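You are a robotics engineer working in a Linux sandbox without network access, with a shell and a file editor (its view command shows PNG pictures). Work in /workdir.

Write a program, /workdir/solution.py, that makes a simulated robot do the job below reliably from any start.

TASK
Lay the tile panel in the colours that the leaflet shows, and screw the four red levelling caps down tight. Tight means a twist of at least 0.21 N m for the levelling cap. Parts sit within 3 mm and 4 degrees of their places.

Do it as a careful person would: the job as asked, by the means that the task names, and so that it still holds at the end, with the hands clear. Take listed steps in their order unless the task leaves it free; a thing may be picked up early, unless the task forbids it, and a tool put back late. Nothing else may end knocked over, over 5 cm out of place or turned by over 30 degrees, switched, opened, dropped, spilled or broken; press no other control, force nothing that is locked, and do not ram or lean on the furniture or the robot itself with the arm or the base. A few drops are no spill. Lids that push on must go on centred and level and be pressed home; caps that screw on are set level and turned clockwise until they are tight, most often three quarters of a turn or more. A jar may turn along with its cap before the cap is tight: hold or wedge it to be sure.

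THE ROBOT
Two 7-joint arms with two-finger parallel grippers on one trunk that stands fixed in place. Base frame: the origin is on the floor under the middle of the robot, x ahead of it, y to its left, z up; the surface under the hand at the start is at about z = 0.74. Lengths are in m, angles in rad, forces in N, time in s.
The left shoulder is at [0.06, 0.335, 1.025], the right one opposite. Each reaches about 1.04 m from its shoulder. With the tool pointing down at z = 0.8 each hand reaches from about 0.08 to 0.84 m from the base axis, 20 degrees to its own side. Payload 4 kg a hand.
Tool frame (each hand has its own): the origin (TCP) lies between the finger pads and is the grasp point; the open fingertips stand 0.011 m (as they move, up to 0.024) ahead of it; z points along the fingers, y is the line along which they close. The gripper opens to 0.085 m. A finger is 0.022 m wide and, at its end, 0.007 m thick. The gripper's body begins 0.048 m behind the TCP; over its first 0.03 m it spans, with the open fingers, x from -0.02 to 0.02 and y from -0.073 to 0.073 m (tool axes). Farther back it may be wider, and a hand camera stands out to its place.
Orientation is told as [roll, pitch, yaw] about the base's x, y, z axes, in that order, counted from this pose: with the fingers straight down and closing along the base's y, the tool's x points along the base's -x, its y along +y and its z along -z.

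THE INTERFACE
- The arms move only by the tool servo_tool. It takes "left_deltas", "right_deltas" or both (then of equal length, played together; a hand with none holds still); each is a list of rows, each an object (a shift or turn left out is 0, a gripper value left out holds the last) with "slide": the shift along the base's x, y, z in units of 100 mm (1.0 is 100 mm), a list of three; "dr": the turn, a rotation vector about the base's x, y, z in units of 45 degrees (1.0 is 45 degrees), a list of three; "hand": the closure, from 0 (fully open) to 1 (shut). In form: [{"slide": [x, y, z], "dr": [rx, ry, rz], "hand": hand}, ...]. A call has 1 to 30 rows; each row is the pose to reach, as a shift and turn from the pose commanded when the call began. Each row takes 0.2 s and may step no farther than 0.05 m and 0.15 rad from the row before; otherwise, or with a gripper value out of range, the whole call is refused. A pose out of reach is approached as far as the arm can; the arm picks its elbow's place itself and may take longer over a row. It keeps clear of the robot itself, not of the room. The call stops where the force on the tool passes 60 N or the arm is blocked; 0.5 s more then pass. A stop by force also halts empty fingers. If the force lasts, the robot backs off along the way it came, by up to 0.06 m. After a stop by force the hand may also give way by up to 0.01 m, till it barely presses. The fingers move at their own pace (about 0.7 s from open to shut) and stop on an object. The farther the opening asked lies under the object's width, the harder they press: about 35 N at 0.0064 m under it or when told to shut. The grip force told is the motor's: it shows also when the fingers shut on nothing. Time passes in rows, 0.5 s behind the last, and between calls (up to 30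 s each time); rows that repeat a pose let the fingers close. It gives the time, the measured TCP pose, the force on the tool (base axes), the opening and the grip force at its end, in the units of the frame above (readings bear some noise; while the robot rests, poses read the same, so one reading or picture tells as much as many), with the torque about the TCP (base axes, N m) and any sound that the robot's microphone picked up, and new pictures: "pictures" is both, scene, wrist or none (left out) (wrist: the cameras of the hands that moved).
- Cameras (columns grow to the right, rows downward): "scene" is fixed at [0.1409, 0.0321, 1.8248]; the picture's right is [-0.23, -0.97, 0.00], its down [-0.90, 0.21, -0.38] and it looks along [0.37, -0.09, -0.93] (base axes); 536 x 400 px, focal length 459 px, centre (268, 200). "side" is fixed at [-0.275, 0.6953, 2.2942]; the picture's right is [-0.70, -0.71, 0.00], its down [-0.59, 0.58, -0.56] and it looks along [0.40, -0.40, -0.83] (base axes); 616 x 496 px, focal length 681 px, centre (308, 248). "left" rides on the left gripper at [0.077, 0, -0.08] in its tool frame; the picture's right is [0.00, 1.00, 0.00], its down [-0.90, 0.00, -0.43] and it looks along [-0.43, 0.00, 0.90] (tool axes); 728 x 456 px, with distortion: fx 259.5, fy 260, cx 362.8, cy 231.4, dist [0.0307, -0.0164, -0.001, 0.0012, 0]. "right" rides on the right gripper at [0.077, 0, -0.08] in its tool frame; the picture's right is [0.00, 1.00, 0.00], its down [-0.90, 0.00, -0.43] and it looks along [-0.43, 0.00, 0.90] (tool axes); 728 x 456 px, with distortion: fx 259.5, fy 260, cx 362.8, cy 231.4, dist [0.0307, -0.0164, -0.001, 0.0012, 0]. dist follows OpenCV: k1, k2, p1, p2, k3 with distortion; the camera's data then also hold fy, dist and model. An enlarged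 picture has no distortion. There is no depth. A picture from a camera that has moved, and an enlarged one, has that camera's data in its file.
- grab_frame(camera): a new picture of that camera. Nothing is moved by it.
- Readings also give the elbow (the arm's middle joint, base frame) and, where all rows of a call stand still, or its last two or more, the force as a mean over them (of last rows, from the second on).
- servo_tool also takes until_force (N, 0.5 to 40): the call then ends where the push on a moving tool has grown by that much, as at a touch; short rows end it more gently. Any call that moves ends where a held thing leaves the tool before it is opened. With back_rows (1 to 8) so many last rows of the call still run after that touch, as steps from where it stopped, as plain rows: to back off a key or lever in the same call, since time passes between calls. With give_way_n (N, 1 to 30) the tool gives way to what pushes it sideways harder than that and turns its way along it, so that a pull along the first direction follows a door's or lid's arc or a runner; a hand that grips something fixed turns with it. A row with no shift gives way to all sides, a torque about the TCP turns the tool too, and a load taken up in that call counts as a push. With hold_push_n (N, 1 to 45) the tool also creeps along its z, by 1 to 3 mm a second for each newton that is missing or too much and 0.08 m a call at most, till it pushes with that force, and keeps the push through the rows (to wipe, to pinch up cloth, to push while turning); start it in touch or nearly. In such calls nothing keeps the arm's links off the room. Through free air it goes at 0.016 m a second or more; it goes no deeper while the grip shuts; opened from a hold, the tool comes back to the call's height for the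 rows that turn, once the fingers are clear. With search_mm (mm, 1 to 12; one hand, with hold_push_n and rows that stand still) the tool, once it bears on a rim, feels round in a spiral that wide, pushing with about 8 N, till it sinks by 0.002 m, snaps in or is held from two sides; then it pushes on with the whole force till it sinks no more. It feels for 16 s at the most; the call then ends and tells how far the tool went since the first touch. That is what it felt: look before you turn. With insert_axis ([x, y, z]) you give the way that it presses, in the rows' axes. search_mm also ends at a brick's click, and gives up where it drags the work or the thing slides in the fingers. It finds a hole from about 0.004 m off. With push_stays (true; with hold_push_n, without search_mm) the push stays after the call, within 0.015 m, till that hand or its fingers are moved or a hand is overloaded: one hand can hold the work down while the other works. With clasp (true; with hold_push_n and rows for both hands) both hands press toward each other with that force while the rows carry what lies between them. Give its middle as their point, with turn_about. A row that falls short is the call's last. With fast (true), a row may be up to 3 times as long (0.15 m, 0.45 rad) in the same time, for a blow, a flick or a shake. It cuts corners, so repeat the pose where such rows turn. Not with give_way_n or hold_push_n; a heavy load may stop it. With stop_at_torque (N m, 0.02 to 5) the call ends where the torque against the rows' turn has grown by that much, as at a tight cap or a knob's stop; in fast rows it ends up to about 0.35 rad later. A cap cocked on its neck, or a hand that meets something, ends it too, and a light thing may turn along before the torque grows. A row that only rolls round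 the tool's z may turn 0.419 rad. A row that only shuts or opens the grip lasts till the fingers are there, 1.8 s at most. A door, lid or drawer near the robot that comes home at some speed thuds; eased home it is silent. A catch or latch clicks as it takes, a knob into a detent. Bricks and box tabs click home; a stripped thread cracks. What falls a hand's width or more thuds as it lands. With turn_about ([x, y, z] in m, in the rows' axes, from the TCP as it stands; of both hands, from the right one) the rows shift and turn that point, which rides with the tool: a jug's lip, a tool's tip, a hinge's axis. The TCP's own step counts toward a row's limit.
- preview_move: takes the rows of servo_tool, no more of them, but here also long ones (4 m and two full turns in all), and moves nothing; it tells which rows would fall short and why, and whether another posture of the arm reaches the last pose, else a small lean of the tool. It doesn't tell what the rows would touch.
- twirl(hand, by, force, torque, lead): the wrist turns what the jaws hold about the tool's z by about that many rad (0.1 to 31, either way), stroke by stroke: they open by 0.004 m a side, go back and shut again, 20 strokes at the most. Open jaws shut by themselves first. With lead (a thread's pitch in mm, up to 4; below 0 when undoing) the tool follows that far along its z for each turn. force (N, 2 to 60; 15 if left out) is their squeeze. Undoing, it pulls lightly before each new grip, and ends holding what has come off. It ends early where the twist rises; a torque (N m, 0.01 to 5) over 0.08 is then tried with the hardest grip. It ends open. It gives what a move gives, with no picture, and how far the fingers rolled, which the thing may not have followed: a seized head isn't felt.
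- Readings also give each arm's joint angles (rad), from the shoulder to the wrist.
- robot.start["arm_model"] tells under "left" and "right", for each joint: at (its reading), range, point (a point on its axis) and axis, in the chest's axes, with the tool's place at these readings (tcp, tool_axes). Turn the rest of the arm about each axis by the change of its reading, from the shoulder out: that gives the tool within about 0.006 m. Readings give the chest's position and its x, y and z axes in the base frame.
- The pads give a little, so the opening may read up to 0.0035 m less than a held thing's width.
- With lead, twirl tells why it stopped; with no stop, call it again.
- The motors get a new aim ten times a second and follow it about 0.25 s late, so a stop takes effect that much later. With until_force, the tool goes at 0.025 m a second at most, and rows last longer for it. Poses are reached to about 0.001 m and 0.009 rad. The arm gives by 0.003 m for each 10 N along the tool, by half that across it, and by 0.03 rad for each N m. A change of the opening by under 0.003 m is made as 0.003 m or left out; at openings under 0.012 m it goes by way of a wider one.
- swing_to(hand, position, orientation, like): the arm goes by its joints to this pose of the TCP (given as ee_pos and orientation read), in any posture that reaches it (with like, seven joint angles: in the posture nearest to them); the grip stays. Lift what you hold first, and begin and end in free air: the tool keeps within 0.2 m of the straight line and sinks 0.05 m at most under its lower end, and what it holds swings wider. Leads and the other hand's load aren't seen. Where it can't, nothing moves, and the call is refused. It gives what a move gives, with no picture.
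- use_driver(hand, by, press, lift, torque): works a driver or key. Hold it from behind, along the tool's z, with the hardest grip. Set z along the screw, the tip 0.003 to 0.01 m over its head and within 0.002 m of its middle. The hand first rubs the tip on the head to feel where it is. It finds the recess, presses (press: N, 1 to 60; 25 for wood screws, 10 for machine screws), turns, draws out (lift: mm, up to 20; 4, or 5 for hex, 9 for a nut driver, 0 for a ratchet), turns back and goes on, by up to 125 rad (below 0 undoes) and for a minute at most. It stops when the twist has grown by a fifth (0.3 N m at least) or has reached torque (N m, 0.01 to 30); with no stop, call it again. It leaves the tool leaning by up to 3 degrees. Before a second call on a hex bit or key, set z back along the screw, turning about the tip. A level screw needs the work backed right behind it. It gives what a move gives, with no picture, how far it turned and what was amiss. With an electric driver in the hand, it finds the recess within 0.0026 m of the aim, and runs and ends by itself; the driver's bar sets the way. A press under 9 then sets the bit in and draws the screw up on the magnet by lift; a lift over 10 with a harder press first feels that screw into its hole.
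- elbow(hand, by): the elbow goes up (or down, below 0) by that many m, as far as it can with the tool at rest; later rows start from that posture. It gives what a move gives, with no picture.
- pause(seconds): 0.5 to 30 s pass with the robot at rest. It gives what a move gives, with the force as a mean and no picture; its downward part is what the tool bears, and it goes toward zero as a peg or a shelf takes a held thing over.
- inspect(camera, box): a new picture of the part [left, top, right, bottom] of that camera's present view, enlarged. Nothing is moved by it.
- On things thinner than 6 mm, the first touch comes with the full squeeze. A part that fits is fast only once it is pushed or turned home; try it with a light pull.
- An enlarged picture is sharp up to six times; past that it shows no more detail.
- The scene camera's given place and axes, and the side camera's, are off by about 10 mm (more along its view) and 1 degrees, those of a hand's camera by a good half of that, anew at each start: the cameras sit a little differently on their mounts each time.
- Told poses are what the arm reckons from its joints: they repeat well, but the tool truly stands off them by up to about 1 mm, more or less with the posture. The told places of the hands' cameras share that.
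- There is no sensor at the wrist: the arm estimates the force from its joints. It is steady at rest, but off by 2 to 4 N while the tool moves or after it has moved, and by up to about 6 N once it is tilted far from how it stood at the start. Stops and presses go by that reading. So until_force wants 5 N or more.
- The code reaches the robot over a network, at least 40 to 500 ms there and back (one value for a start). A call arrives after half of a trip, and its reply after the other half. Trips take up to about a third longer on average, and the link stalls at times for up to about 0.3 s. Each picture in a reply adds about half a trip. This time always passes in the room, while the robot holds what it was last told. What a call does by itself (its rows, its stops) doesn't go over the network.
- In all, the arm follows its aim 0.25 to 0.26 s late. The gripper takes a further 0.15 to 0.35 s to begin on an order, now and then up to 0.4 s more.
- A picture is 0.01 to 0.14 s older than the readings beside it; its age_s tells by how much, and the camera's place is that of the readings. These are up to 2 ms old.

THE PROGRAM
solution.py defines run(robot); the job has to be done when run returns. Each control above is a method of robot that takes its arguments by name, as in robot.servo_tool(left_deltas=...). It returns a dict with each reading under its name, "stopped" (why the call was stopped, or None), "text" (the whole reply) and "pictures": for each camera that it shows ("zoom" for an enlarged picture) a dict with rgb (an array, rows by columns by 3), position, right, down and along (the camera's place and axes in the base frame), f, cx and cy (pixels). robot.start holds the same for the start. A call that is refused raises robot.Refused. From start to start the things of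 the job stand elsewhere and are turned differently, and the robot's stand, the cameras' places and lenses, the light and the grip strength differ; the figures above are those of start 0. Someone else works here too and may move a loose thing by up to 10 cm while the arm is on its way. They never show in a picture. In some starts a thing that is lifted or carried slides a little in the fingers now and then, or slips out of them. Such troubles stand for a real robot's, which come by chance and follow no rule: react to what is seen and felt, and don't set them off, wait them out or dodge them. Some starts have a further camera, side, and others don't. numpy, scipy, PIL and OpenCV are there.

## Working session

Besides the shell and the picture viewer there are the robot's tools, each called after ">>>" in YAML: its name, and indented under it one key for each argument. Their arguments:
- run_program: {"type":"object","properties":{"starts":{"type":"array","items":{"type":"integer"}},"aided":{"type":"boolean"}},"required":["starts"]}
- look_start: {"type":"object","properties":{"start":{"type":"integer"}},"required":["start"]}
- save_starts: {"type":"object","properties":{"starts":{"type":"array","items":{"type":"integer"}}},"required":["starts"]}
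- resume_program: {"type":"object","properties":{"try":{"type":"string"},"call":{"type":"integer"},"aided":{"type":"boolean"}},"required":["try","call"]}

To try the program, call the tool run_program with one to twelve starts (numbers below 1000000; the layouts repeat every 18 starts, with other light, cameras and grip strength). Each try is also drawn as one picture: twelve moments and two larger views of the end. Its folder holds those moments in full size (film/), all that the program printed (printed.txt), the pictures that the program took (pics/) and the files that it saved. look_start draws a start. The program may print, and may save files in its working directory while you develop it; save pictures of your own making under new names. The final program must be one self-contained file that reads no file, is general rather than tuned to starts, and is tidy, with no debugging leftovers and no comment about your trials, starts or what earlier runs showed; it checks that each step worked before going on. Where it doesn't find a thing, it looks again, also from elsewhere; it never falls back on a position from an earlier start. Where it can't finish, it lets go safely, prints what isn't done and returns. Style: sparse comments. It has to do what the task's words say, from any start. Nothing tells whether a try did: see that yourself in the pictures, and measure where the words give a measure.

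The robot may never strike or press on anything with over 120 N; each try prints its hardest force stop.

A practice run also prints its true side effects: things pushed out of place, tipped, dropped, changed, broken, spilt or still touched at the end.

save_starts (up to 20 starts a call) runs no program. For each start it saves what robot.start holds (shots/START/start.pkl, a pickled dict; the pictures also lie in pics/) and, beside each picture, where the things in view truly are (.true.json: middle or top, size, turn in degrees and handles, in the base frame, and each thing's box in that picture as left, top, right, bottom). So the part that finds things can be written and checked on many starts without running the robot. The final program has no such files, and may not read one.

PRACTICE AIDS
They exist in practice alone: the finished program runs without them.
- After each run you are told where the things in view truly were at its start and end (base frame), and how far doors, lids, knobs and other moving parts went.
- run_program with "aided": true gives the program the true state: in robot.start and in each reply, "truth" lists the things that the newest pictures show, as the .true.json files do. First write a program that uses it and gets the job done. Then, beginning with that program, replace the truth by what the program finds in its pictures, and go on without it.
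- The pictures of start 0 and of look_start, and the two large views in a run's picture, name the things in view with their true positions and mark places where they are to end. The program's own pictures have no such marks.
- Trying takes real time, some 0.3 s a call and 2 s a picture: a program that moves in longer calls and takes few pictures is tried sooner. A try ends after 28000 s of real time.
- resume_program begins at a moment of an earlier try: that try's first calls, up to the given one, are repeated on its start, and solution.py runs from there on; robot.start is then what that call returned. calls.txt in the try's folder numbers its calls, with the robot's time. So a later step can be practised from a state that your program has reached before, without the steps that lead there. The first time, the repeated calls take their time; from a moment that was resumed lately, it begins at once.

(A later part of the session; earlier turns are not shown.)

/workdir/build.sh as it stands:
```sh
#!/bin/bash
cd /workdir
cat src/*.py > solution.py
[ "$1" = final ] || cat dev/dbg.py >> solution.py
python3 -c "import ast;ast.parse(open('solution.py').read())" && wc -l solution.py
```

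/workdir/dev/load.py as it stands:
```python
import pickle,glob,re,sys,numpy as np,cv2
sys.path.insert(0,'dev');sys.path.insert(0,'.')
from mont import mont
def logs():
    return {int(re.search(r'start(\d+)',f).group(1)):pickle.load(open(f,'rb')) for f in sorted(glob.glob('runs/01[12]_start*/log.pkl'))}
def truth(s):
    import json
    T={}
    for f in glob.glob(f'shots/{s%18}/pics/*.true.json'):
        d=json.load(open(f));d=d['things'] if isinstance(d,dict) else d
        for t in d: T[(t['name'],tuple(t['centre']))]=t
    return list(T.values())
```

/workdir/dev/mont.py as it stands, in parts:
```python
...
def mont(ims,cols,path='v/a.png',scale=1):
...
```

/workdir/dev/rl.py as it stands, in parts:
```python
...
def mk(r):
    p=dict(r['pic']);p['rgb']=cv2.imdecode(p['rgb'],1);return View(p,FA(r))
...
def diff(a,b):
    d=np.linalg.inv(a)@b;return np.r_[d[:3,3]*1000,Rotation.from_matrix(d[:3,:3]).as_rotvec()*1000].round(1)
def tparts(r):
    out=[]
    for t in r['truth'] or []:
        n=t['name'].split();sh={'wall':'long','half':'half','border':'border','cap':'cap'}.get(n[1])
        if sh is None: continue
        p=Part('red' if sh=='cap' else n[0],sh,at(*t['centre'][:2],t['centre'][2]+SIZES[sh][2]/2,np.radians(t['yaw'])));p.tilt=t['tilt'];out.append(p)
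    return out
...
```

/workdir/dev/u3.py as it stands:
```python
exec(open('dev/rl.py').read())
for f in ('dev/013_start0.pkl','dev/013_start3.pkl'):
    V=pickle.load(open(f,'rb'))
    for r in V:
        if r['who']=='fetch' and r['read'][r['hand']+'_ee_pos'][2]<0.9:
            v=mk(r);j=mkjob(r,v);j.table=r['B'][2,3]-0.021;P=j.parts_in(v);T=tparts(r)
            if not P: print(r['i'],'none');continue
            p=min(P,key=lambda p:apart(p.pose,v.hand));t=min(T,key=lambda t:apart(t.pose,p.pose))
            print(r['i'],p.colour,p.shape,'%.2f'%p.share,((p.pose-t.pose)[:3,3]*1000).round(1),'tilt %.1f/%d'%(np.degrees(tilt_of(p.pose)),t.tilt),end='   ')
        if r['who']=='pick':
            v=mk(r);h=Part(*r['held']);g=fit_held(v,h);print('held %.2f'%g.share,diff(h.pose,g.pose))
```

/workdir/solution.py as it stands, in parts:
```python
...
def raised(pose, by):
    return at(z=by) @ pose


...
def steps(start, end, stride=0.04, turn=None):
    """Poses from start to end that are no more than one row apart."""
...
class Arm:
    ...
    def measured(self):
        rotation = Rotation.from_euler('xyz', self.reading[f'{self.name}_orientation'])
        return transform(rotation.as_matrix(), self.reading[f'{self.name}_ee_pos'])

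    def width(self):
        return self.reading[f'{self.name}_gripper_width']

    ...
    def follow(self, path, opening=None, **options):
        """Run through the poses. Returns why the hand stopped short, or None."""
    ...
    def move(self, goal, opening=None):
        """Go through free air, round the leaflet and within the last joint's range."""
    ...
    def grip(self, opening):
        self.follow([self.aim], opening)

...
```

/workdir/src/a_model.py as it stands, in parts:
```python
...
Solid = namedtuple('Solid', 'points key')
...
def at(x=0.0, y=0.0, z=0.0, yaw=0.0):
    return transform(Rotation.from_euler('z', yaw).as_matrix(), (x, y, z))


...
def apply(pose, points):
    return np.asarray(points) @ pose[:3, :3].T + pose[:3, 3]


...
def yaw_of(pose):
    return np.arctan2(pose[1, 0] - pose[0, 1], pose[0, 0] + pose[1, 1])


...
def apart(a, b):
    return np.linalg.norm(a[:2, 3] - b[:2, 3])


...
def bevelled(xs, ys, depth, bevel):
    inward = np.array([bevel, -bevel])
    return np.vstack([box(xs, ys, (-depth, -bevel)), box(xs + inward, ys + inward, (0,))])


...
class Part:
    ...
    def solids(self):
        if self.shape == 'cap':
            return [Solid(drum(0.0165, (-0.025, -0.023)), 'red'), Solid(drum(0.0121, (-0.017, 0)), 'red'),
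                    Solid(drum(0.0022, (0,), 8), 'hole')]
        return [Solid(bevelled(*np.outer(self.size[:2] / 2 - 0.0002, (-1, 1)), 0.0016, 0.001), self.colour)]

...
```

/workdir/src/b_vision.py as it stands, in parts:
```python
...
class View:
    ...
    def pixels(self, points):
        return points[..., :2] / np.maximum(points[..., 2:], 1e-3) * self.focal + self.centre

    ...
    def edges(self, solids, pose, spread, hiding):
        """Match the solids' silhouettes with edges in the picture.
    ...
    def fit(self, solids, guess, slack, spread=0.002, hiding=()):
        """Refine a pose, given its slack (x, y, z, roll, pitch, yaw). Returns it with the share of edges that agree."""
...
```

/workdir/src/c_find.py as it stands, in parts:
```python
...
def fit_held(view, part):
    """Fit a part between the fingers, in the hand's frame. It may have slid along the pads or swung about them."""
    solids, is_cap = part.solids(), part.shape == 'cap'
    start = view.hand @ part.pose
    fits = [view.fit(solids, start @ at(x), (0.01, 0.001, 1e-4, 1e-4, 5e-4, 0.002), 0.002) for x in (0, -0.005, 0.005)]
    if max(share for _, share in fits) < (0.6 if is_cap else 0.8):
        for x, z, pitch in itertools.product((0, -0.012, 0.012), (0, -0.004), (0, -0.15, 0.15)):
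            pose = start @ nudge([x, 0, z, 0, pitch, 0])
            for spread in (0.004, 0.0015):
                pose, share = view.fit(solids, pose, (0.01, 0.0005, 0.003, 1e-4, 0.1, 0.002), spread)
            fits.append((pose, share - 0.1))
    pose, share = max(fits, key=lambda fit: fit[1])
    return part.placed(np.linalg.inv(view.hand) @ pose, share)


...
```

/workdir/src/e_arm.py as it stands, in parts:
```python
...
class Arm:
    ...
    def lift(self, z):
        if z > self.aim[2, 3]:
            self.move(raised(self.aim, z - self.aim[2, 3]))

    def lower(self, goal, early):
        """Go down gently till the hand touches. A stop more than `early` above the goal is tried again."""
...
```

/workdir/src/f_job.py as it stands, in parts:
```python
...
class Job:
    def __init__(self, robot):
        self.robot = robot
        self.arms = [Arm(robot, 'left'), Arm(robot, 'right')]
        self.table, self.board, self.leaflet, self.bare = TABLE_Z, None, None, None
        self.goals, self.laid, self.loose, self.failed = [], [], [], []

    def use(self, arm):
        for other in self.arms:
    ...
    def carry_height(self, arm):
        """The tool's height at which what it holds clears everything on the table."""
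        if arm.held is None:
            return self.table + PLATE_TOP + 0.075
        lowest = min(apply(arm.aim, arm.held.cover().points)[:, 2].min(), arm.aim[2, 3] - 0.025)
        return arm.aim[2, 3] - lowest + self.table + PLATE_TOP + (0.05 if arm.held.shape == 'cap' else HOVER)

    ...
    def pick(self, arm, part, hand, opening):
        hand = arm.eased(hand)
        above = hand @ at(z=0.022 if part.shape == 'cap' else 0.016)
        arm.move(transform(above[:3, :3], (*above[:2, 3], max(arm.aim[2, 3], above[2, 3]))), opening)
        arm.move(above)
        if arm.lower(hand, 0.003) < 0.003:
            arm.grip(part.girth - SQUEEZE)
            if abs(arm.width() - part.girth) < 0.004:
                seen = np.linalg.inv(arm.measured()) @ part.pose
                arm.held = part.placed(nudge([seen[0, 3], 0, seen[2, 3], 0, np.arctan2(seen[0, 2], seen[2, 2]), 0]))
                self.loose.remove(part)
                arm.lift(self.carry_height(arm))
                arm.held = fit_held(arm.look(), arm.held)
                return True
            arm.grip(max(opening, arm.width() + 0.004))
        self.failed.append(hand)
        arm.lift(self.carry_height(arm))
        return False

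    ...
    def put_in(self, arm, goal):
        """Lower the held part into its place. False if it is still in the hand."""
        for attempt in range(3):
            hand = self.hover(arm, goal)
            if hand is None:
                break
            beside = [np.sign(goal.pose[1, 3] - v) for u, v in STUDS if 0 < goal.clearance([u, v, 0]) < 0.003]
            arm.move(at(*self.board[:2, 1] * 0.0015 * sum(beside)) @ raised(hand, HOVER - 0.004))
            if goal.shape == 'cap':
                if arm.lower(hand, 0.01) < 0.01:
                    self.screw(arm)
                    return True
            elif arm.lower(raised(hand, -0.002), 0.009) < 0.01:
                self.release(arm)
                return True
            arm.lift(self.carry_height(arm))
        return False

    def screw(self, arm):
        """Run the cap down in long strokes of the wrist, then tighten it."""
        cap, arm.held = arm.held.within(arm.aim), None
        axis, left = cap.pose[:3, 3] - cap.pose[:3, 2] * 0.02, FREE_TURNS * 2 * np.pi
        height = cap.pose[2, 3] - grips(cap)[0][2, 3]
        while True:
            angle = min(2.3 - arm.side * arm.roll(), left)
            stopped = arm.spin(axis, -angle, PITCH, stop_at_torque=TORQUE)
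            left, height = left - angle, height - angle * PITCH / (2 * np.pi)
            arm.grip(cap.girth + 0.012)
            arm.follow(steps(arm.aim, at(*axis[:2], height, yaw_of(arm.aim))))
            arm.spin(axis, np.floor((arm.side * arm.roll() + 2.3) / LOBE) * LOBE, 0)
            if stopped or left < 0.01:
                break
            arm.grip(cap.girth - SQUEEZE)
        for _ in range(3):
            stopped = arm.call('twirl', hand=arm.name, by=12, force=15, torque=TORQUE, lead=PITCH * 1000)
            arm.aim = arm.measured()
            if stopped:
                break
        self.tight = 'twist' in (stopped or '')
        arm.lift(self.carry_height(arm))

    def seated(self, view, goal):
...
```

```bash
cd /workdir && cat > dev/u4.py <<'E'
exec(open('dev/rl.py').read());from mont import mont
ims=[]
for f,I in (('dev/013_start0.pkl',(16,24,38)),('dev/013_start3.pkl',(26,40,44))):
  V=pickle.load(open(f,'rb'))
  for i in I:
    r=V[i];v=mk(r);h=Part(*r['held'])
    pose,sh=v.fit(h.solids(),v.hand@h.pose,(0.01, 0.001, 1e-4, 1e-4, 5e-4, 0.002),0.002);print(i,h,sh,diff(v.hand@h.pose,pose),[ (t.tilt,t.pose[2,3]-(v.hand@h.pose)[2,3]) for t in tparts(r) if apart(t.pose,v.hand)<0.02])
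    z=3
    im=cv2.resize(v.raw,None,fx=z,fy=z,interpolation=cv2.INTER_CUBIC).clip(0,255).astype('u1')
    pts,pl,w,e=v.edges(h.solids(),pose,0.0005,())
    for c in v.pixels(apply(np.linalg.inv(v.camera)@pose,pts)): cv2.circle(im,tuple(np.round((c+.5)*z-.5).astype(int)),1,(255,0,0),-1)
    ims.append(im[250:1000,363*z-260:363*z+260])
mont(ims,3)
E
python3 dev/u4.py
```

```text
16 green long tile 0.7843779180552571 [-1.2  0.5 -0.  -0.   0.  -0.1] [(0, np.float64(-8.141580886522615e-05))]
24 white half tile 0.6496385499826576 [-1.7 -0.  -0.  -0.  -0.   0.2] [(0, np.float64(-0.0006144916504484677))]
38 green half tile 0.5466175420788668 [-0.7 -0.  -0.   0.  -0.   0. ] [(0, np.float64(0.0021067808558460355))]
26 white half tile 0.6314604455586884 [-2.1  0.2 -0.  -0.  -0.   0. ] [(9, np.float64(0.00024778356069188323))]
40 green half tile 0.6408481494214494 [ 2.3 -0.5 -0.   0.  -0.  -0.1] [(0, np.float64(0.00010168948182154303))]
44 white long tile 0.7504986941936755 [ 0.7  1.2 -0.   0.   0.1  1.2] []
```

View /workdir/v/a.png

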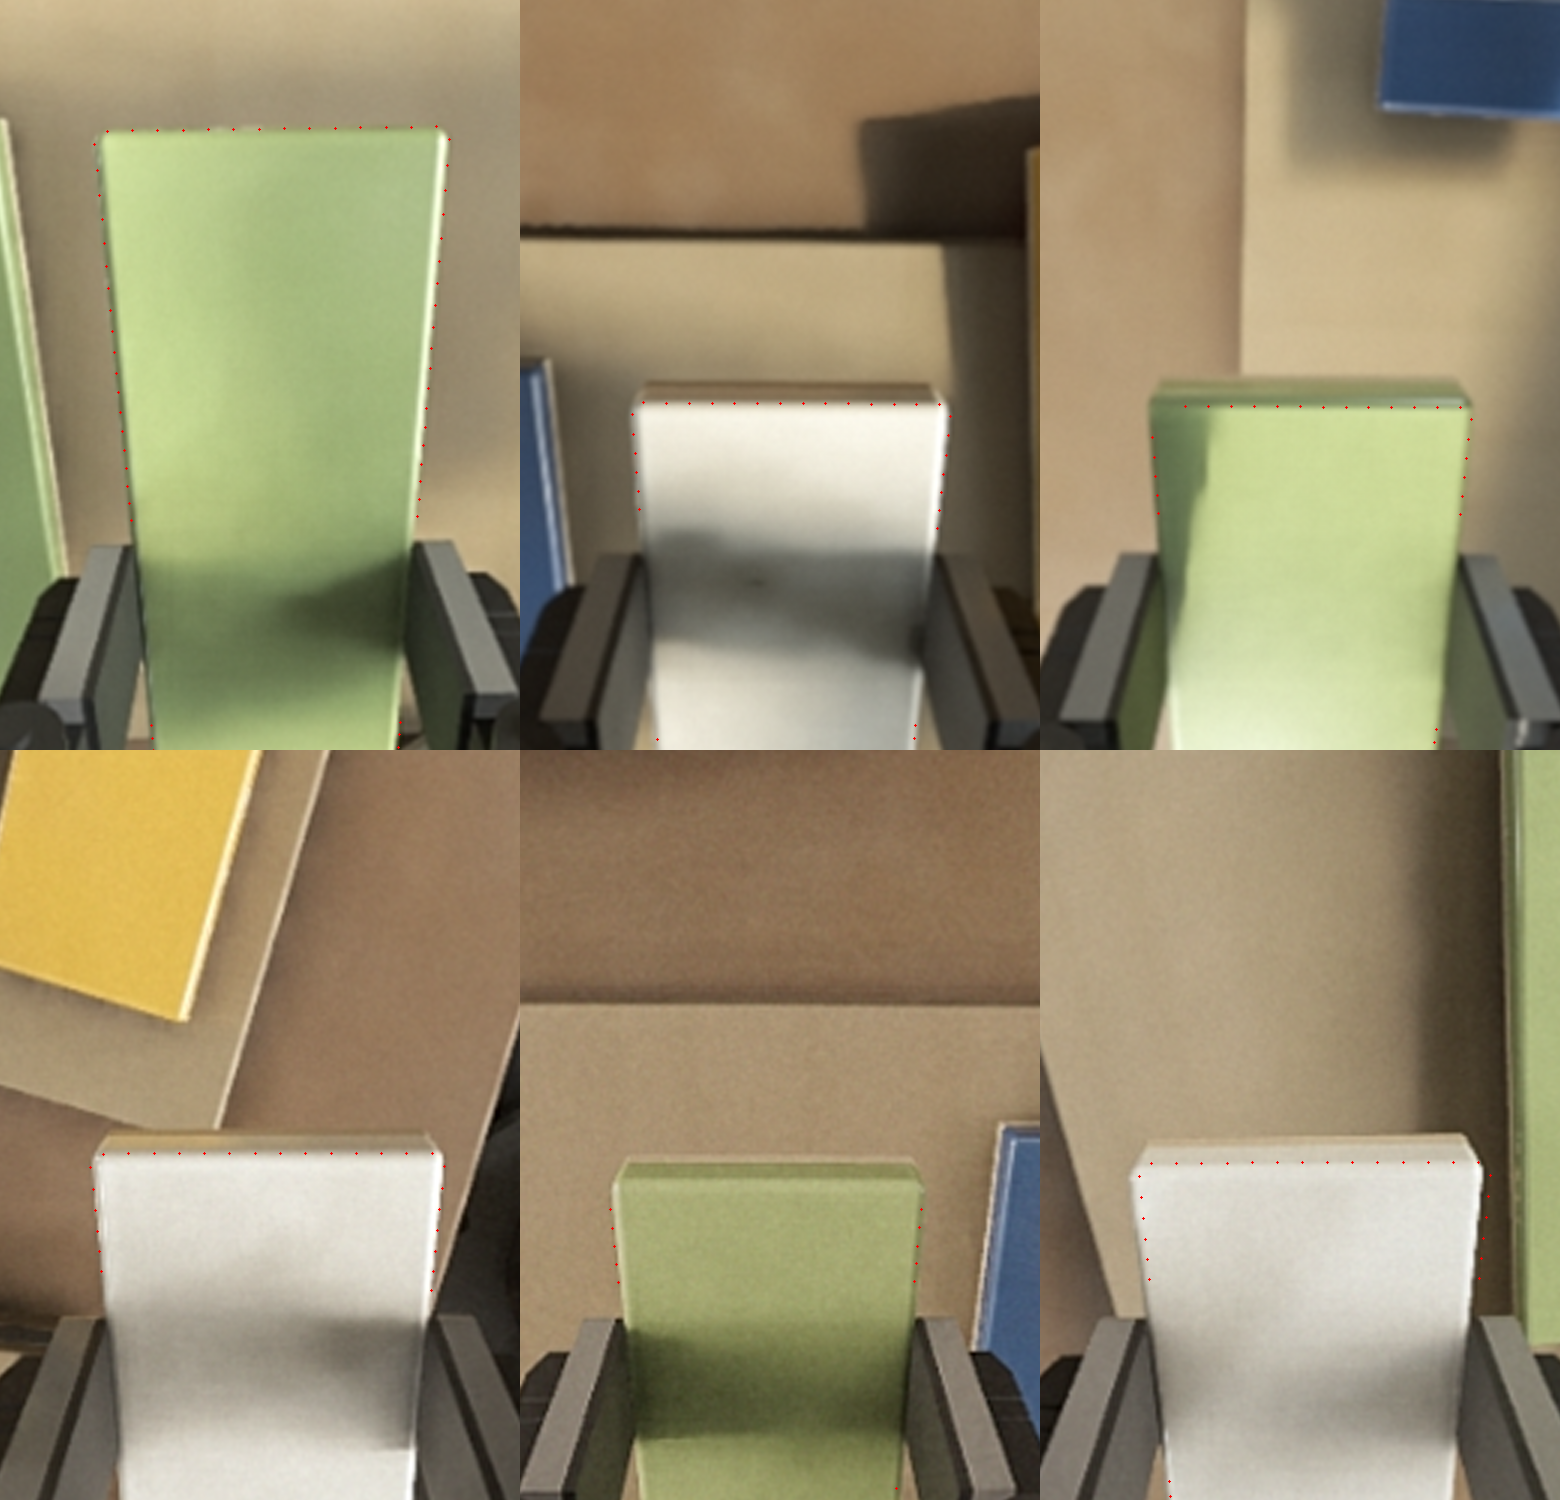

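```bash
cd /workdir && cat > dev/u5.py <<'E'
exec(open('dev/rl.py').read())
data=[]
for f in ('dev/013_start0.pkl','dev/013_start3.pkl'):
    V=pickle.load(open(f,'rb'))
    for r in V:
        if r['who']=='pick' and r['held'][1]!='cap':
            a=V[r['i']-1];va=mk(a);T=min(tparts(a),key=lambda t:apart(t.pose,va.hand))
            if T.tilt: continue
            T.pose[2,3]+=a['B'][2,3]-0.761
            data.append((va,T,mk(r),mk(V[r['i']+1]) if V[r['i']+1]['who']=='hover' else mk(r),Part(*r['held'])))
for ix,iy,d,b in ((0.2,0.2,1.6,1),(0.9,0.4,0.02,0.01),(1.2,0.4,0.02,0.01),(0.7,0.7,0.02,0.01),(0.7,0.2,0.51,0.5),(0.6,0.1,0.71,0.7)):
    o=[]
    for va,T,v,w,h in data:
        s=[Solid(bevelled(*np.outer(T.size[:2]/2-np.array([ix,iy])/1000,(-1,1)),d/1000,b/1000),T.colour)]
        pose,sh=va.fit(s,T.pose,(0.01,0.01,1e-4,5e-4,5e-4,0.1),0.004)
        g=at(*v.hand[:2,3],0,yaw_of(v.hand));x0=(np.linalg.inv(g)@pose)[0,3]
        st=at(x0,0,h.pose[2,3])
        r=[u.fit(s,u.hand@st,(0.01, 0.001, 1e-4, 1e-4, 5e-4, 0.002),0.002) for u in (v,w)]
        o.append([sh,r[0][1],r[1][1],*diff(v.hand@st,r[0][0])[:2],*diff(w.hand@st,r[1][0])[:2]])
    o=np.array(o);print((ix,iy,d,b),'med',np.median(o,0).round(2),'min',o[:,:3].min(0).round(2),'rms',np.sqrt((o[:,3:]**2).mean(0)).round(2),'max',abs(o[:,3:]).max(0))
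E
python3 dev/u5.py
```

```text
(0.2, 0.2, 1.6, 1) med [ 0.97  0.87  0.88  0.3   0.    0.4  -0.1 ] min [0.88 0.55 0.41] rms [1.11 0.48 1.16 0.52] max [3.1 1.2 3.2 1.1]
(0.9, 0.4, 0.02, 0.01) med [ 0.96  0.88  0.87  0.25 -0.05  0.35 -0.1 ] min [0.84 0.55 0.41] rms [1.08 0.49 1.15 0.52] max [3.7 1.2 3.8 1.1]
(1.2, 0.4, 0.02, 0.01) med [ 0.94  0.86  0.86  0.25 -0.1   0.35 -0.1 ] min [0.78 0.55 0.4 ] rms [1.16 0.49 1.23 0.52] max [4.3 1.2 4.4 1.1]
(0.7, 0.7, 0.02, 0.01) med [ 0.83  0.86  0.87  0.25  0.    0.35 -0.1 ] min [0.7  0.56 0.42] rms [1.19 0.5  1.27 0.52] max [3.3 1.2 3.5 1.1]
(0.7, 0.2, 0.51, 0.5) med [ 0.97  0.84  0.84  0.3  -0.1   0.4  -0.1 ] min [0.86 0.56 0.4 ] rms [1.07 0.48 1.14 0.51] max [3.6 1.2 3.8 1.1]
(0.6, 0.1, 0.71, 0.7) med [ 0.95  0.82  0.82  0.35 -0.1   0.4  -0.1 ] min [0.86 0.53 0.39] rms [1.08 0.48 1.13 0.5 ] max [3.6 1.2 3.7 1.1]
```

```bash
cd /workdir && python3 - <<'E'
def sub(f,a,b):
    s=open(f).read(); assert s.count(a)==1,(f,a,s.count(a)); open(f,'w').write(s.replace(a,b))
sub('src/a_model.py',"np.outer(self.size[:2] / 2 - 0.0002, (-1, 1)), 0.0016, 0.001)","np.outer(self.size[:2] / 2 - (0.0005, 0.0002), (-1, 1)), 0.001, 0.0006)")
sub('src/c_find.py',"< (0.6 if is_cap else 0.8):","< (0.6 if is_cap else 0.7):")
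sub('src/c_find.py',"fits.append((pose, share - 0.1))","fits.append((pose, share - 0.2))")
sub('src/f_job.py',"""                if arm.lower(hand, 0.01) < 0.01:
                    self.screw(arm)
                    return True""","""                if arm.lower(hand, 0.01) < 0.01:
                    self.tight = self.screw(arm)
                    return True""")
sub('src/f_job.py',"""        self.tight = 'twist' in (stopped or '')
        arm.lift(self.carry_height(arm))
""","""        arm.lift(self.carry_height(arm))
        return 'twist' in (stopped or '')
""")
sub('src/f_job.py','''then tighten it."""''','''then tighten it. True if it came tight."""''')
sub('src/f_job.py',"self.goals, self.laid, self.loose, self.failed = [], [], [], []\n","self.goals, self.laid, self.loose, self.failed = [], [], [], []\n        self.tight = False\n")
E
python3 dev/u3.py | cut -c1-150 | head -12; ./build.sh
```

```text
15 green long 0.95 [-0.9 -0.2  0.1] tilt 0.0/0   held 0.74 [-1.5  0.4 -0.  -0.   0.  -0.1]
19 white long 0.97 [-0.1 -0.4  0.1] tilt 0.0/0   held 0.76 [-1.8  0.5 -0.  -0.   0.  -0. ]
23 white half 0.97 [ 0.1 -0.5  0.8] tilt 0.0/0   held 0.77 [ -1.7  -0.1   0.4   0.  -56.7  -0. ]
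33 yellow long 0.97 [-1.2  0.1  0.8] tilt 0.0/0   held 0.81 [ 0.  -0.4  0.  -0.  -0.  -0.6]
37 green half 0.93 [-0.2 -0.2  0.8] tilt 0.0/0   held 0.73 [ -0.4   0.1  -0.2   0.  -66.7  -0.3]
41 white long 0.95 [0.1 0.9 0.1] tilt 0.0/0   held 0.81 [ 0.5 -0.  -0.   0.   0.  -1. ]
45 green long 0.95 [-0.5  0.5  0.1] tilt 0.0/0   held 0.78 [ 0.4 -0.2 -0.  -0.   0.  -0.3]
50 blue border 0.99 [-1.   0.2  0.8] tilt 0.0/0   held 0.93 [-0.4 -0.7 -0.  -0.  -0.  -0.3]
53 blue border 0.97 [-0.8  0.1  0.8] tilt 0.0/0   held 0.95 [ 0.5 -0.7 -0.  -0.  -0.  -0.2]
57 blue border 0.87 [-0.9 -0.6 -2.4] tilt 6.7/8   held 0.78 [-1.1 -0.6  0.   0.   0.   0. ]
66 red cap 0.79 [ 0.3 -0.4  1.3] tilt 0.0/0   held 0.85 [-0.1 -0.2 -0.   0.  -0.   0. ]
71 red cap 0.82 [ 0.  -0.5  1.3] tilt 0.0/0   held 0.81 [-0.9 -0.3 -0.  -0.  -0.   0. ]
1336 solution.py
```

>>> run_program:
  starts: [204,210]
  aided: true

```text
start 204: the program ran to its end; ended at 605 s after 316 calls; force stops 0; side effects: none; picture: runs/014_start204/film.png
truly, at the start (base frame, m): tile backer board middle [0.696, 0.007, 0.763], turned -89.0 degrees; green wall tile middle [0.62, 0.352, 0.755], turned -104.0 degrees; white wall tile middle [0.779, 0.28, 0.755], turned -121.0 degrees; white half tile middle [0.607, -0.419, 0.755], turned -76.0 degrees; yellow wall tile middle [0.525, -0.39, 0.755], turned -76.0 degrees; green half tile middle [0.584, -0.326, 0.755], turned -76.0 degrees; white wall tile middle [0.511, 0.315, 0.755], turned 92.0 degrees; green wall tile middle [0.69, 0.335, 0.755], turned -104.0 degrees; blue border tile middle [0.653, -0.358, 0.755], turned -76.0 degrees; blue border tile middle [0.699, -0.347, 0.755], turned -76.0 degrees; levelling cap middle [0.73, -0.233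, 0.759], turned 167.0 degrees; levelling cap middle [0.748, -0.31, 0.761], turned -76.0 degrees; levelling cap middle [0.759, -0.357, 0.761], turned -76.0 degrees; levelling cap middle [0.755, -0.405, 0.761], turned 14.0 degrees; small tile board middle [0.637, -0.362, 0.744], turned -76.0 degrees; long tile board middle [0.655, 0.343, 0.744], turned -104.0 degrees
truly, at the end (base frame, m): tile backer board middle [0.655, 0.008, 0.763], turned -89.0 degrees; green wall tile middle [0.597, 0.08, 0.767], turned -89.0 degrees; white wall tile middle [0.696, 0.082, 0.767], turned -89.0 degrees; white half tile middle [0.646, 0.117, 0.767], turned 91.0 degrees; yellow wall tile middle [0.647, 0.008, 0.767], turned -89.0 degrees; green half tile middle [0.649, -0.1, 0.767], turned -89.0 degrees; white wall tile middle [0.598, -0.065, 0.767], turned 91.0 degrees; green wall tile middle [0.698, -0.063, 0.767], turned -89.0 degrees; blue border tile middle [0.484, -0.001, 0.746], turned -89.0 degrees; blue border tile middle [0.734, 0.083, 0.767], turned -89.0 degrees; levelling cap middle [0.73, -0.233, 0.759], turned 167.0 degrees; levelling cap middle [0.748, -0.31, 0.761], turned -76.0 degrees; levelling cap middle [0.759, -0.357, 0.761], turned -76.0 degrees; levelling cap middle [0.755, -0.405, 0.761], turned 14.0 degrees; small tile board middle [0.637, -0.362, 0.744], turned -76.0 degrees; long tile board middle [0.655, 0.343, 0.744], turned -104.0 degrees
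Stopped: the blue border tile would not go into its place.
Not done: blue border tile, levelling cap, levelling cap, levelling cap, levelling cap
clock 605 real 679 views 71 drops 0

start 210: the program ran to its end; ended at 493 s after 257 calls; force stops 0; side effects: none; picture: runs/014_start210/film.png
truly, at the start (base frame, m): tile backer board middle [0.712, 0.022, 0.763], turned -88.0 degrees; green wall tile middle [0.599, 0.405, 0.755], turned -80.0 degrees; white wall tile middle [0.77, 0.445, 0.755], turned -114.0 degrees; white half tile middle [0.585, -0.319, 0.755], turned -92.0 degrees; yellow wall tile middle [0.514, -0.269, 0.755], turned -92.0 degrees; green half tile middle [0.588, -0.223, 0.755], turned -92.0 degrees; white wall tile middle [0.528, 0.393, 0.755], turned -80.0 degrees; green wall tile middle [0.67, 0.417, 0.755], turned -80.0 degrees; blue border tile middle [0.646, -0.273, 0.755], turned -92.0 degrees; blue border tile middle [0.693, -0.274, 0.755], turned -92.0 degrees; levelling cap middle [0.755, -0.187, 0.761], turned 81.0 degrees; levelling cap middle [0.75, -0.252, 0.761], turned -92.0 degrees; levelling cap middle [0.748, -0.3, 0.761], turned -92.0 degrees; levelling cap middle [0.747, -0.348, 0.761], turned -92.0 degrees; small tile board middle [0.629, -0.272, 0.744], turned -92.0 degrees; long tile board middle [0.634, 0.411, 0.744], turned -80.0 degrees
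truly, at the end (base frame, m): tile backer board middle [0.68, 0.022, 0.763], turned -88.0 degrees; green wall tile middle [0.618, 0.093, 0.767], turned -88.0 degrees; white wall tile middle [0.718, 0.097, 0.767], turned 92.0 degrees; white half tile middle [0.667, 0.131, 0.767], turned -88.0 degrees; yellow wall tile middle [0.672, 0.022, 0.767], turned -88.0 degrees; green half tile middle [0.676, -0.087, 0.767], turned -88.0 degrees; white wall tile middle [0.625, -0.052, 0.767], turned -88.0 degrees; green wall tile middle [0.502, 0.072, 0.746], turned -90.0 degrees; blue border tile middle [0.646, -0.273, 0.755], turned -92.0 degrees; blue border tile middle [0.693, -0.274, 0.755], turned -92.0 degrees; levelling cap middle [0.755, -0.187, 0.761], turned 81.0 degrees; levelling cap middle [0.75, -0.252, 0.761], turned -92.0 degrees; levelling cap middle [0.748, -0.3, 0.761], turned -92.0 degrees; levelling cap middle [0.747, -0.348, 0.761], turned -92.0 degrees; long tile board middle [0.634, 0.411, 0.744], turned -80.0 degrees; small tile board middle [0.629, -0.272, 0.744], turned -92.0 degrees
Stopped: the green long tile would not go into its place.
Not done: green long tile, blue border tile, blue border tile, levelling cap, levelling cap, levelling cap, levelling cap
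clock 493 real 547 views 59 drops 0
```

```bash
cd /workdir && sed -n '/pull_near$/,/==== install/p' runs/014_start204/trace.txt | cut -c1-170 | head -30; echo; sed -n '/==== install blue border tile \[ *0.0725/,$p' runs/014_start204/trace.txt | cut -c1-170 | head -40
```

```text
  75.4 pull_near
  92.3  view 15 pull_near left [0.5962 0.0059 0.8411 y1.580 t0.006] q7 0.92 res [ 0.1 -0.2 -0.5] call 36
  92.3   board True 0.82 [-0.4 -0.1 -0.4 -0.4  0.2  2.7]
  96.6   lower ends -0.1 mm above
 101.4    call servo_tool left stopped in row 12 (left hand): the held thing left the tool; the commanded pose is now the measured one  F [0. 2. 1.] w 0.0000
 103.9 refind_board
 105.6  view 16 refind_board left [0.5993 0.0288 0.9612 y1.513 t0.003] q7 1.03 res [ 0.  -0.1  0.7] call 44
 105.6   spot_board [0.6546 0.0085 0.7618 y-1.555 t0.004] 0.79
 105.6   board True 0.79 [-0.   0.1 -0.4  2.5 -2.5 -0.5]
 105.6 pull_near -> [-0.08799543 -0.0008969   0.        ]
 105.6 ==== install green long tile [-0.0725 -0.0575] call 44

 417.6 ==== install blue border tile [0.0725 0.08  ] call 209
 425.2  view 55 fetch right [0.6526 -0.3573 0.8401 y-1.334 t0.006] q7 1.53 res [-0.2  0.4 -0.1] call 212
 425.2   sees b b 0.653 -0.357 0.761 t0 q0.95; r c 0.748 -0.310 0.774 t0 q0.85; r c 0.759 -0.357 0.774 t0 q0.75
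 425.2 pick right blue border tile [0.6529 -0.3571 0.7612 y-1.336 t0.000] grip [  0.   0. -19.] open 0.034 stretch 0.597
 431.8   lower ends -0.2 mm above
 434.7  view 56 pick right [0.6532 -0.3567 0.8310 y-1.333 t0.003] q7 1.51 res [ 0.2  0.3 -0.1] call 218
 434.7   held [ -0.3   0.  -19.4   0.    7.    0. ] -> [  0.4  -0.1 -19.4  -0.    7.   -0.1] 0.95
 434.7   picked True w 0.0201
 434.7 set_down
 444.2    call servo_tool right touch  F [1. 1. 1.] w 0.0201
 444.2   lower ends 2.8 mm above
 448.8  view 57 fetch right [0.4843 -0.0010 0.8401 y-1.566 t0.004] q7 0.60 res [ 0.2 -0.4 -0.1] call 225
 448.8   sees b b 0.484 -0.001 0.752 t0 q0.96
 448.8 pick right blue border tile [0.4838 -0.0005 0.7522 y-1.575 t0.000] grip [  0.   0. -19.] open 0.034 stretch 0.543
 455.9   lower ends -0.3 mm above
 458.4  view 58 pick right [0.4845 -0.0005 0.8306 y-1.576 t0.003] q7 0.58 res [0.5 0.  0.1] call 231
 458.4   held [  0.1   0.  -19.1   0.    3.    0. ] -> [  0.1  -0.1 -19.1  -0.    3.   -0.2] 0.95
 458.4   picked True w 0.0201
 458.4 set_down
 466.3    call servo_tool right touch  F [ 1. -0.  1.] w 0.0201
 466.3   lower ends 3.1 mm above
 470.6  view 59 fetch right [0.4836 0.0003 0.8399 y-1.567 t0.003] q7 0.60 res [-0.4  0.2 -0.2] call 238
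 470.6   sees b b 0.484 0.000 0.752 t0 q0.94
 470.6 pick right blue border tile [0.4838 0.0001 0.7522 y-1.568 t0.000] grip [  0.   0. -19.] open 0.034 stretch 0.543
 477.8   lower ends -0.0 mm above
 480.5  view 60 pick right [0.4839 -0.0001 0.8309 y-1.567 t0.002] q7 0.60 res [ 0.1 -0.2  0.3] call 244
 480.5   held [ -0.3   0.  -19.2   0.    2.    0. ] -> [  0.4  -0.1 -19.2  -0.    2.   -0.3] 0.93
 480.5   picked True w 0.0201
 480.5 set_down
 488.1    call servo_tool right touch  F [2. 0. 1.] w 0.0201
 488.1   lower ends 2.9 mm above
 492.3  view 61 fetch right [0.4842 0.0002 0.8404 y-1.576 t0.004] q7 0.60 res [0.1 0.1 0.1] call 251
 492.3   sees b b 0.484 0.000 0.752 t0 q0.96
 492.3 pick right blue border tile [0.4839 0.0005 0.7522 y-1.567 t0.000] grip [  0.   0. -19.] open 0.034 stretch 0.544
 499.6   lower ends -0.7 mm above
 502.8  view 62 pick right [0.4840 -0.0000 0.8299 y-1.567 t0.002] q7 0.60 res [ 0.1 -0.3 -0. ] call 257
 502.8   held [  0.4   0.  -18.6   0.   -2.    0. ] -> [  0.5  -0.1 -18.6   0.   -2.   -0.3] 0.95
 502.8   picked True w 0.0201
 502.8 set_down
 510.3   lower ends 3.3 mm above
```

```bash
cd /workdir && sed -n '/pull_near$/,/==== install/p' runs/014_start210/trace.txt | cut -c1-170 | head -14; echo; sed -n '/==== install green long tile \[ *0.0725/,$p' runs/014_start210/trace.txt | cut -c1-170 | head -24
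```

```text
  75.5 pull_near
  92.1  view 15 pull_near left [0.6132 0.0183 0.8421 y1.611 t0.004] q7 0.89 res [ 0.3  0.1 -0.2] call 36
  92.1   board True 0.87 [-0.3  0.2 -0.5 -0.4  0.1  1.4]
  96.5   lower ends 0.1 mm above
 100.7    call servo_tool left stopped in row 11 (left hand): the held thing left the tool; the commanded pose is now the measured one  F [ 1.  0. -0.] w 0.0000
 103.4 refind_board
 105.1  view 16 refind_board left [0.6100 0.0481 0.9611 y1.507 t0.006] q7 1.05 res [0.1 0.1 0.3] call 44
 105.1   spot_board [0.6795 0.0231 0.7621 y-1.526 t0.003] 0.86
 105.1   board True 0.86 [-0.1  0.1 -0.3  2.  -1.9 -0.6]
 105.1 pull_near -> [-0.09792754 -0.00376798 -0.        ]
 105.1 ==== install green long tile [-0.0725 -0.0575] call 44

 312.3 ==== install green long tile [0.0725 0.0425] call 151
 315.3  view 43 fetch left [0.6665 0.4172 0.8404 y1.740 t0.004] q7 1.33 res [ 0.2  0.4 -0.2] call 153
 315.3   sees g l 0.669 0.417 0.762 t0 q0.96
 315.3 pick left green long tile [0.6695 0.4175 0.7617 y1.743 t0.000] grip [ -0.   -0.  -16.8] open 0.059 stretch 0.618
 322.3   lower ends 0.1 mm above
 325.4  view 44 pick left [0.6697 0.4177 0.8296 y1.739 t0.005] q7 1.33 res [0.2 0.2 0.6] call 159
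 325.4   held [  0.3   0.  -17.1   0.    0.    0. ] -> [  0.4   0.5 -17.2   0.    0.1   0.4] 0.81
 325.4   picked True w 0.0449
 325.4 set_down
 334.9    call servo_tool left touch  F [1. 1. 2.] w 0.0449
 334.9   lower ends 2.8 mm above
 338.9  view 45 fetch left [0.5021 0.0720 0.8406 y1.574 t0.004] q7 0.74 res [-0.  -0.  -0.1] call 166
 338.9   sees g l 0.502 0.072 0.753 t0 q0.98
 338.9 pick left green long tile [0.5024 0.0716 0.7527 y1.571 t0.000] grip [ -0.    0.  -16.8] open 0.059 stretch 0.518
 345.9   lower ends -0.2 mm above
 348.4  view 46 pick left [0.5023 0.0709 0.8293 y1.574 t0.003] q7 0.74 res [-0.1 -0.5  0.5] call 172
 348.4   held [  0.2   0.  -16.7   0.    4.    0. ] -> [  0.3   0.4 -16.8  -0.    4.1  -0.1] 0.84
 348.4   picked True w 0.0453
 348.4 set_down
 356.2    call servo_tool left touch  F [1. 0. 0.] w 0.0453
 356.2   lower ends 2.9 mm above
 360.1  view 47 fetch left [0.5026 0.0715 0.8407 y1.566 t0.004] q7 0.75 res [ 0.1 -0.2  0. ] call 179
 360.1   sees g l 0.502 0.072 0.753 t0 q0.98
 360.1 pick left green long tile [0.5018 0.0719 0.7527 y1.563 t0.000] grip [  0.    0.  -16.8] open 0.059 stretch 0.517
```

```bash
cd /workdir && sed -n 34,44p runs/014_start204/calls.txt | cut -c1-160; cat > dev/x1.py <<'E'

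def run(robot):
    np.set_printoptions(suppress=True,precision=4)
    robot.start.update(robot.pause(seconds=0.5))
    a=Arm(robot,'left')
    def st(t):
        r=robot.grab_frame(camera='left');b=[x for x in r['truth'] if 'backer' in x['name']][0]
        print(t,a.measured()[:3,3],'w %.4f'%a.width(),np.round(a.reading['left_force']),b['centre'],b['yaw'],b['tilt'],str(a.reading['stopped'])[:50])
    h=at(0.5965,0.006,0.761+0.0235,1.58)
    a.move(raised(h,0.015));a.lower(raised(h,-0.003),0.005);st('down')
    a.grip(0);st('grip')
    for k in range(5):
        a.follow(steps(a.aim,at(x=-0.02)@a.aim,0.005));st('pull')
    a.grip(0.03);a.lift(0.84);st('up')
E
cat src/[a-e]*.py dev/x1.py > solution.py
```

```text
34 75.5 s grab_frame
35 75.8 s inspect
36 92.3 s servo_tool
37 92.4 s grab_frame
38 93.9 s servo_tool
39 96.6 s servo_tool
40 98.3 s servo_tool
41 101.4 s servo_tool
42 102.7 s servo_tool
43 103.9 s servo_tool
44 105.6 s servo_tool
```

>>> resume_program:
  try: "014_start204"
  call: 36
  aided: true

```text
start 204: the program ran to its end; ended at 113 s after 19 calls; force stops 0; side effects: none; picture: runs/015_start204/film.png
truly, at the start (base frame, m): tile backer board middle [0.696, 0.007, 0.763], turned -89.0 degrees; green wall tile middle [0.62, 0.352, 0.755], turned -104.0 degrees; white wall tile middle [0.779, 0.28, 0.755], turned -121.0 degrees; white half tile middle [0.607, -0.419, 0.755], turned -76.0 degrees; yellow wall tile middle [0.525, -0.39, 0.755], turned -76.0 degrees; green half tile middle [0.584, -0.326, 0.755], turned -76.0 degrees; white wall tile middle [0.511, 0.315, 0.755], turned 92.0 degrees; green wall tile middle [0.69, 0.335, 0.755], turned -104.0 degrees; blue border tile middle [0.653, -0.358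, 0.755], turned -76.0 degrees; blue border tile middle [0.699, -0.347, 0.755], turned -76.0 degrees; levelling cap middle [0.73, -0.233, 0.759], turned 167.0 degrees; levelling cap middle [0.748, -0.31, 0.761], turned -76.0 degrees; levelling cap middle [0.759, -0.357, 0.761], turned -76.0 degrees; levelling cap middle [0.755, -0.405, 0.761], turned 14.0 degrees; small tile board middle [0.637, -0.362, 0.744], turned -76.0 degrees; long tile board middle [0.655, 0.343, 0.744], turned -104.0 degrees
truly, at the end (base frame, m): tile backer board middle [0.604, 0.009, 0.763], turned -89.0 degrees; green wall tile middle [0.62, 0.352, 0.755], turned -104.0 degrees; white wall tile middle [0.779, 0.28, 0.755], turned -121.0 degrees; white half tile middle [0.607, -0.419, 0.755], turned -76.0 degrees; yellow wall tile middle [0.525, -0.39, 0.755], turned -76.0 degrees; green half tile middle [0.584, -0.326, 0.755], turned -76.0 degrees; white wall tile middle [0.511, 0.315, 0.755], turned 92.0 degrees; green wall tile middle [0.69, 0.335, 0.755], turned -104.0 degrees; blue border tile middle [0.653, -0.358, 0.755], turned -76.0 degrees; blue border tile middle [0.699, -0.347, 0.755], turned -76.0 degrees; levelling cap middle [0.73, -0.233, 0.759], turned 167.0 degrees; levelling cap middle [0.748, -0.31, 0.761], turned -76.0 degrees; levelling cap middle [0.759, -0.357, 0.761], turned -76.0 degrees; levelling cap middle [0.755, -0.405, 0.761], turned 14.0 degrees; long tile board middle [0.655, 0.343, 0.744], turned -104.0 degrees; small tile board middle [0.637, -0.362, 0.744], turned -76.0 degrees
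down [0.5971 0.0062 0.7846] w 0.0299 [0. 0. 6.] [0.696, 0.007, 0.763] -89.0 0 None
grip [0.5968 0.0063 0.7853] w 0.0180 [-1.  2.  7.] [0.696, 0.007, 0.763] -89.0 0 None
pull [0.5845 0.0073 0.7854] w 0.0180 [10.  2.  4.] [0.684, 0.008, 0.763] -89.0 0 None
pull [0.5647 0.0077 0.7856] w 0.0180 [11.  2.  4.] [0.664, 0.009, 0.763] -89.0 0 None
pull [0.5441 0.0076 0.7855] w 0.0180 [10.  0.  4.] [0.643, 0.009, 0.763] -89.0 0 None
pull [0.5242 0.0076 0.7857] w 0.0180 [10.  1.  3.] [0.624, 0.009, 0.763] -89.0 0 None
pull [0.5045 0.0074 0.7857] w 0.0180 [10.  1.  5.] [0.604, 0.009, 0.763] -89.0 0 None
up [0.497  0.0066 0.8401] w 0.0296 [1. 1. 1.] [0.604, 0.009, 0.763] -89.0 0 None
```

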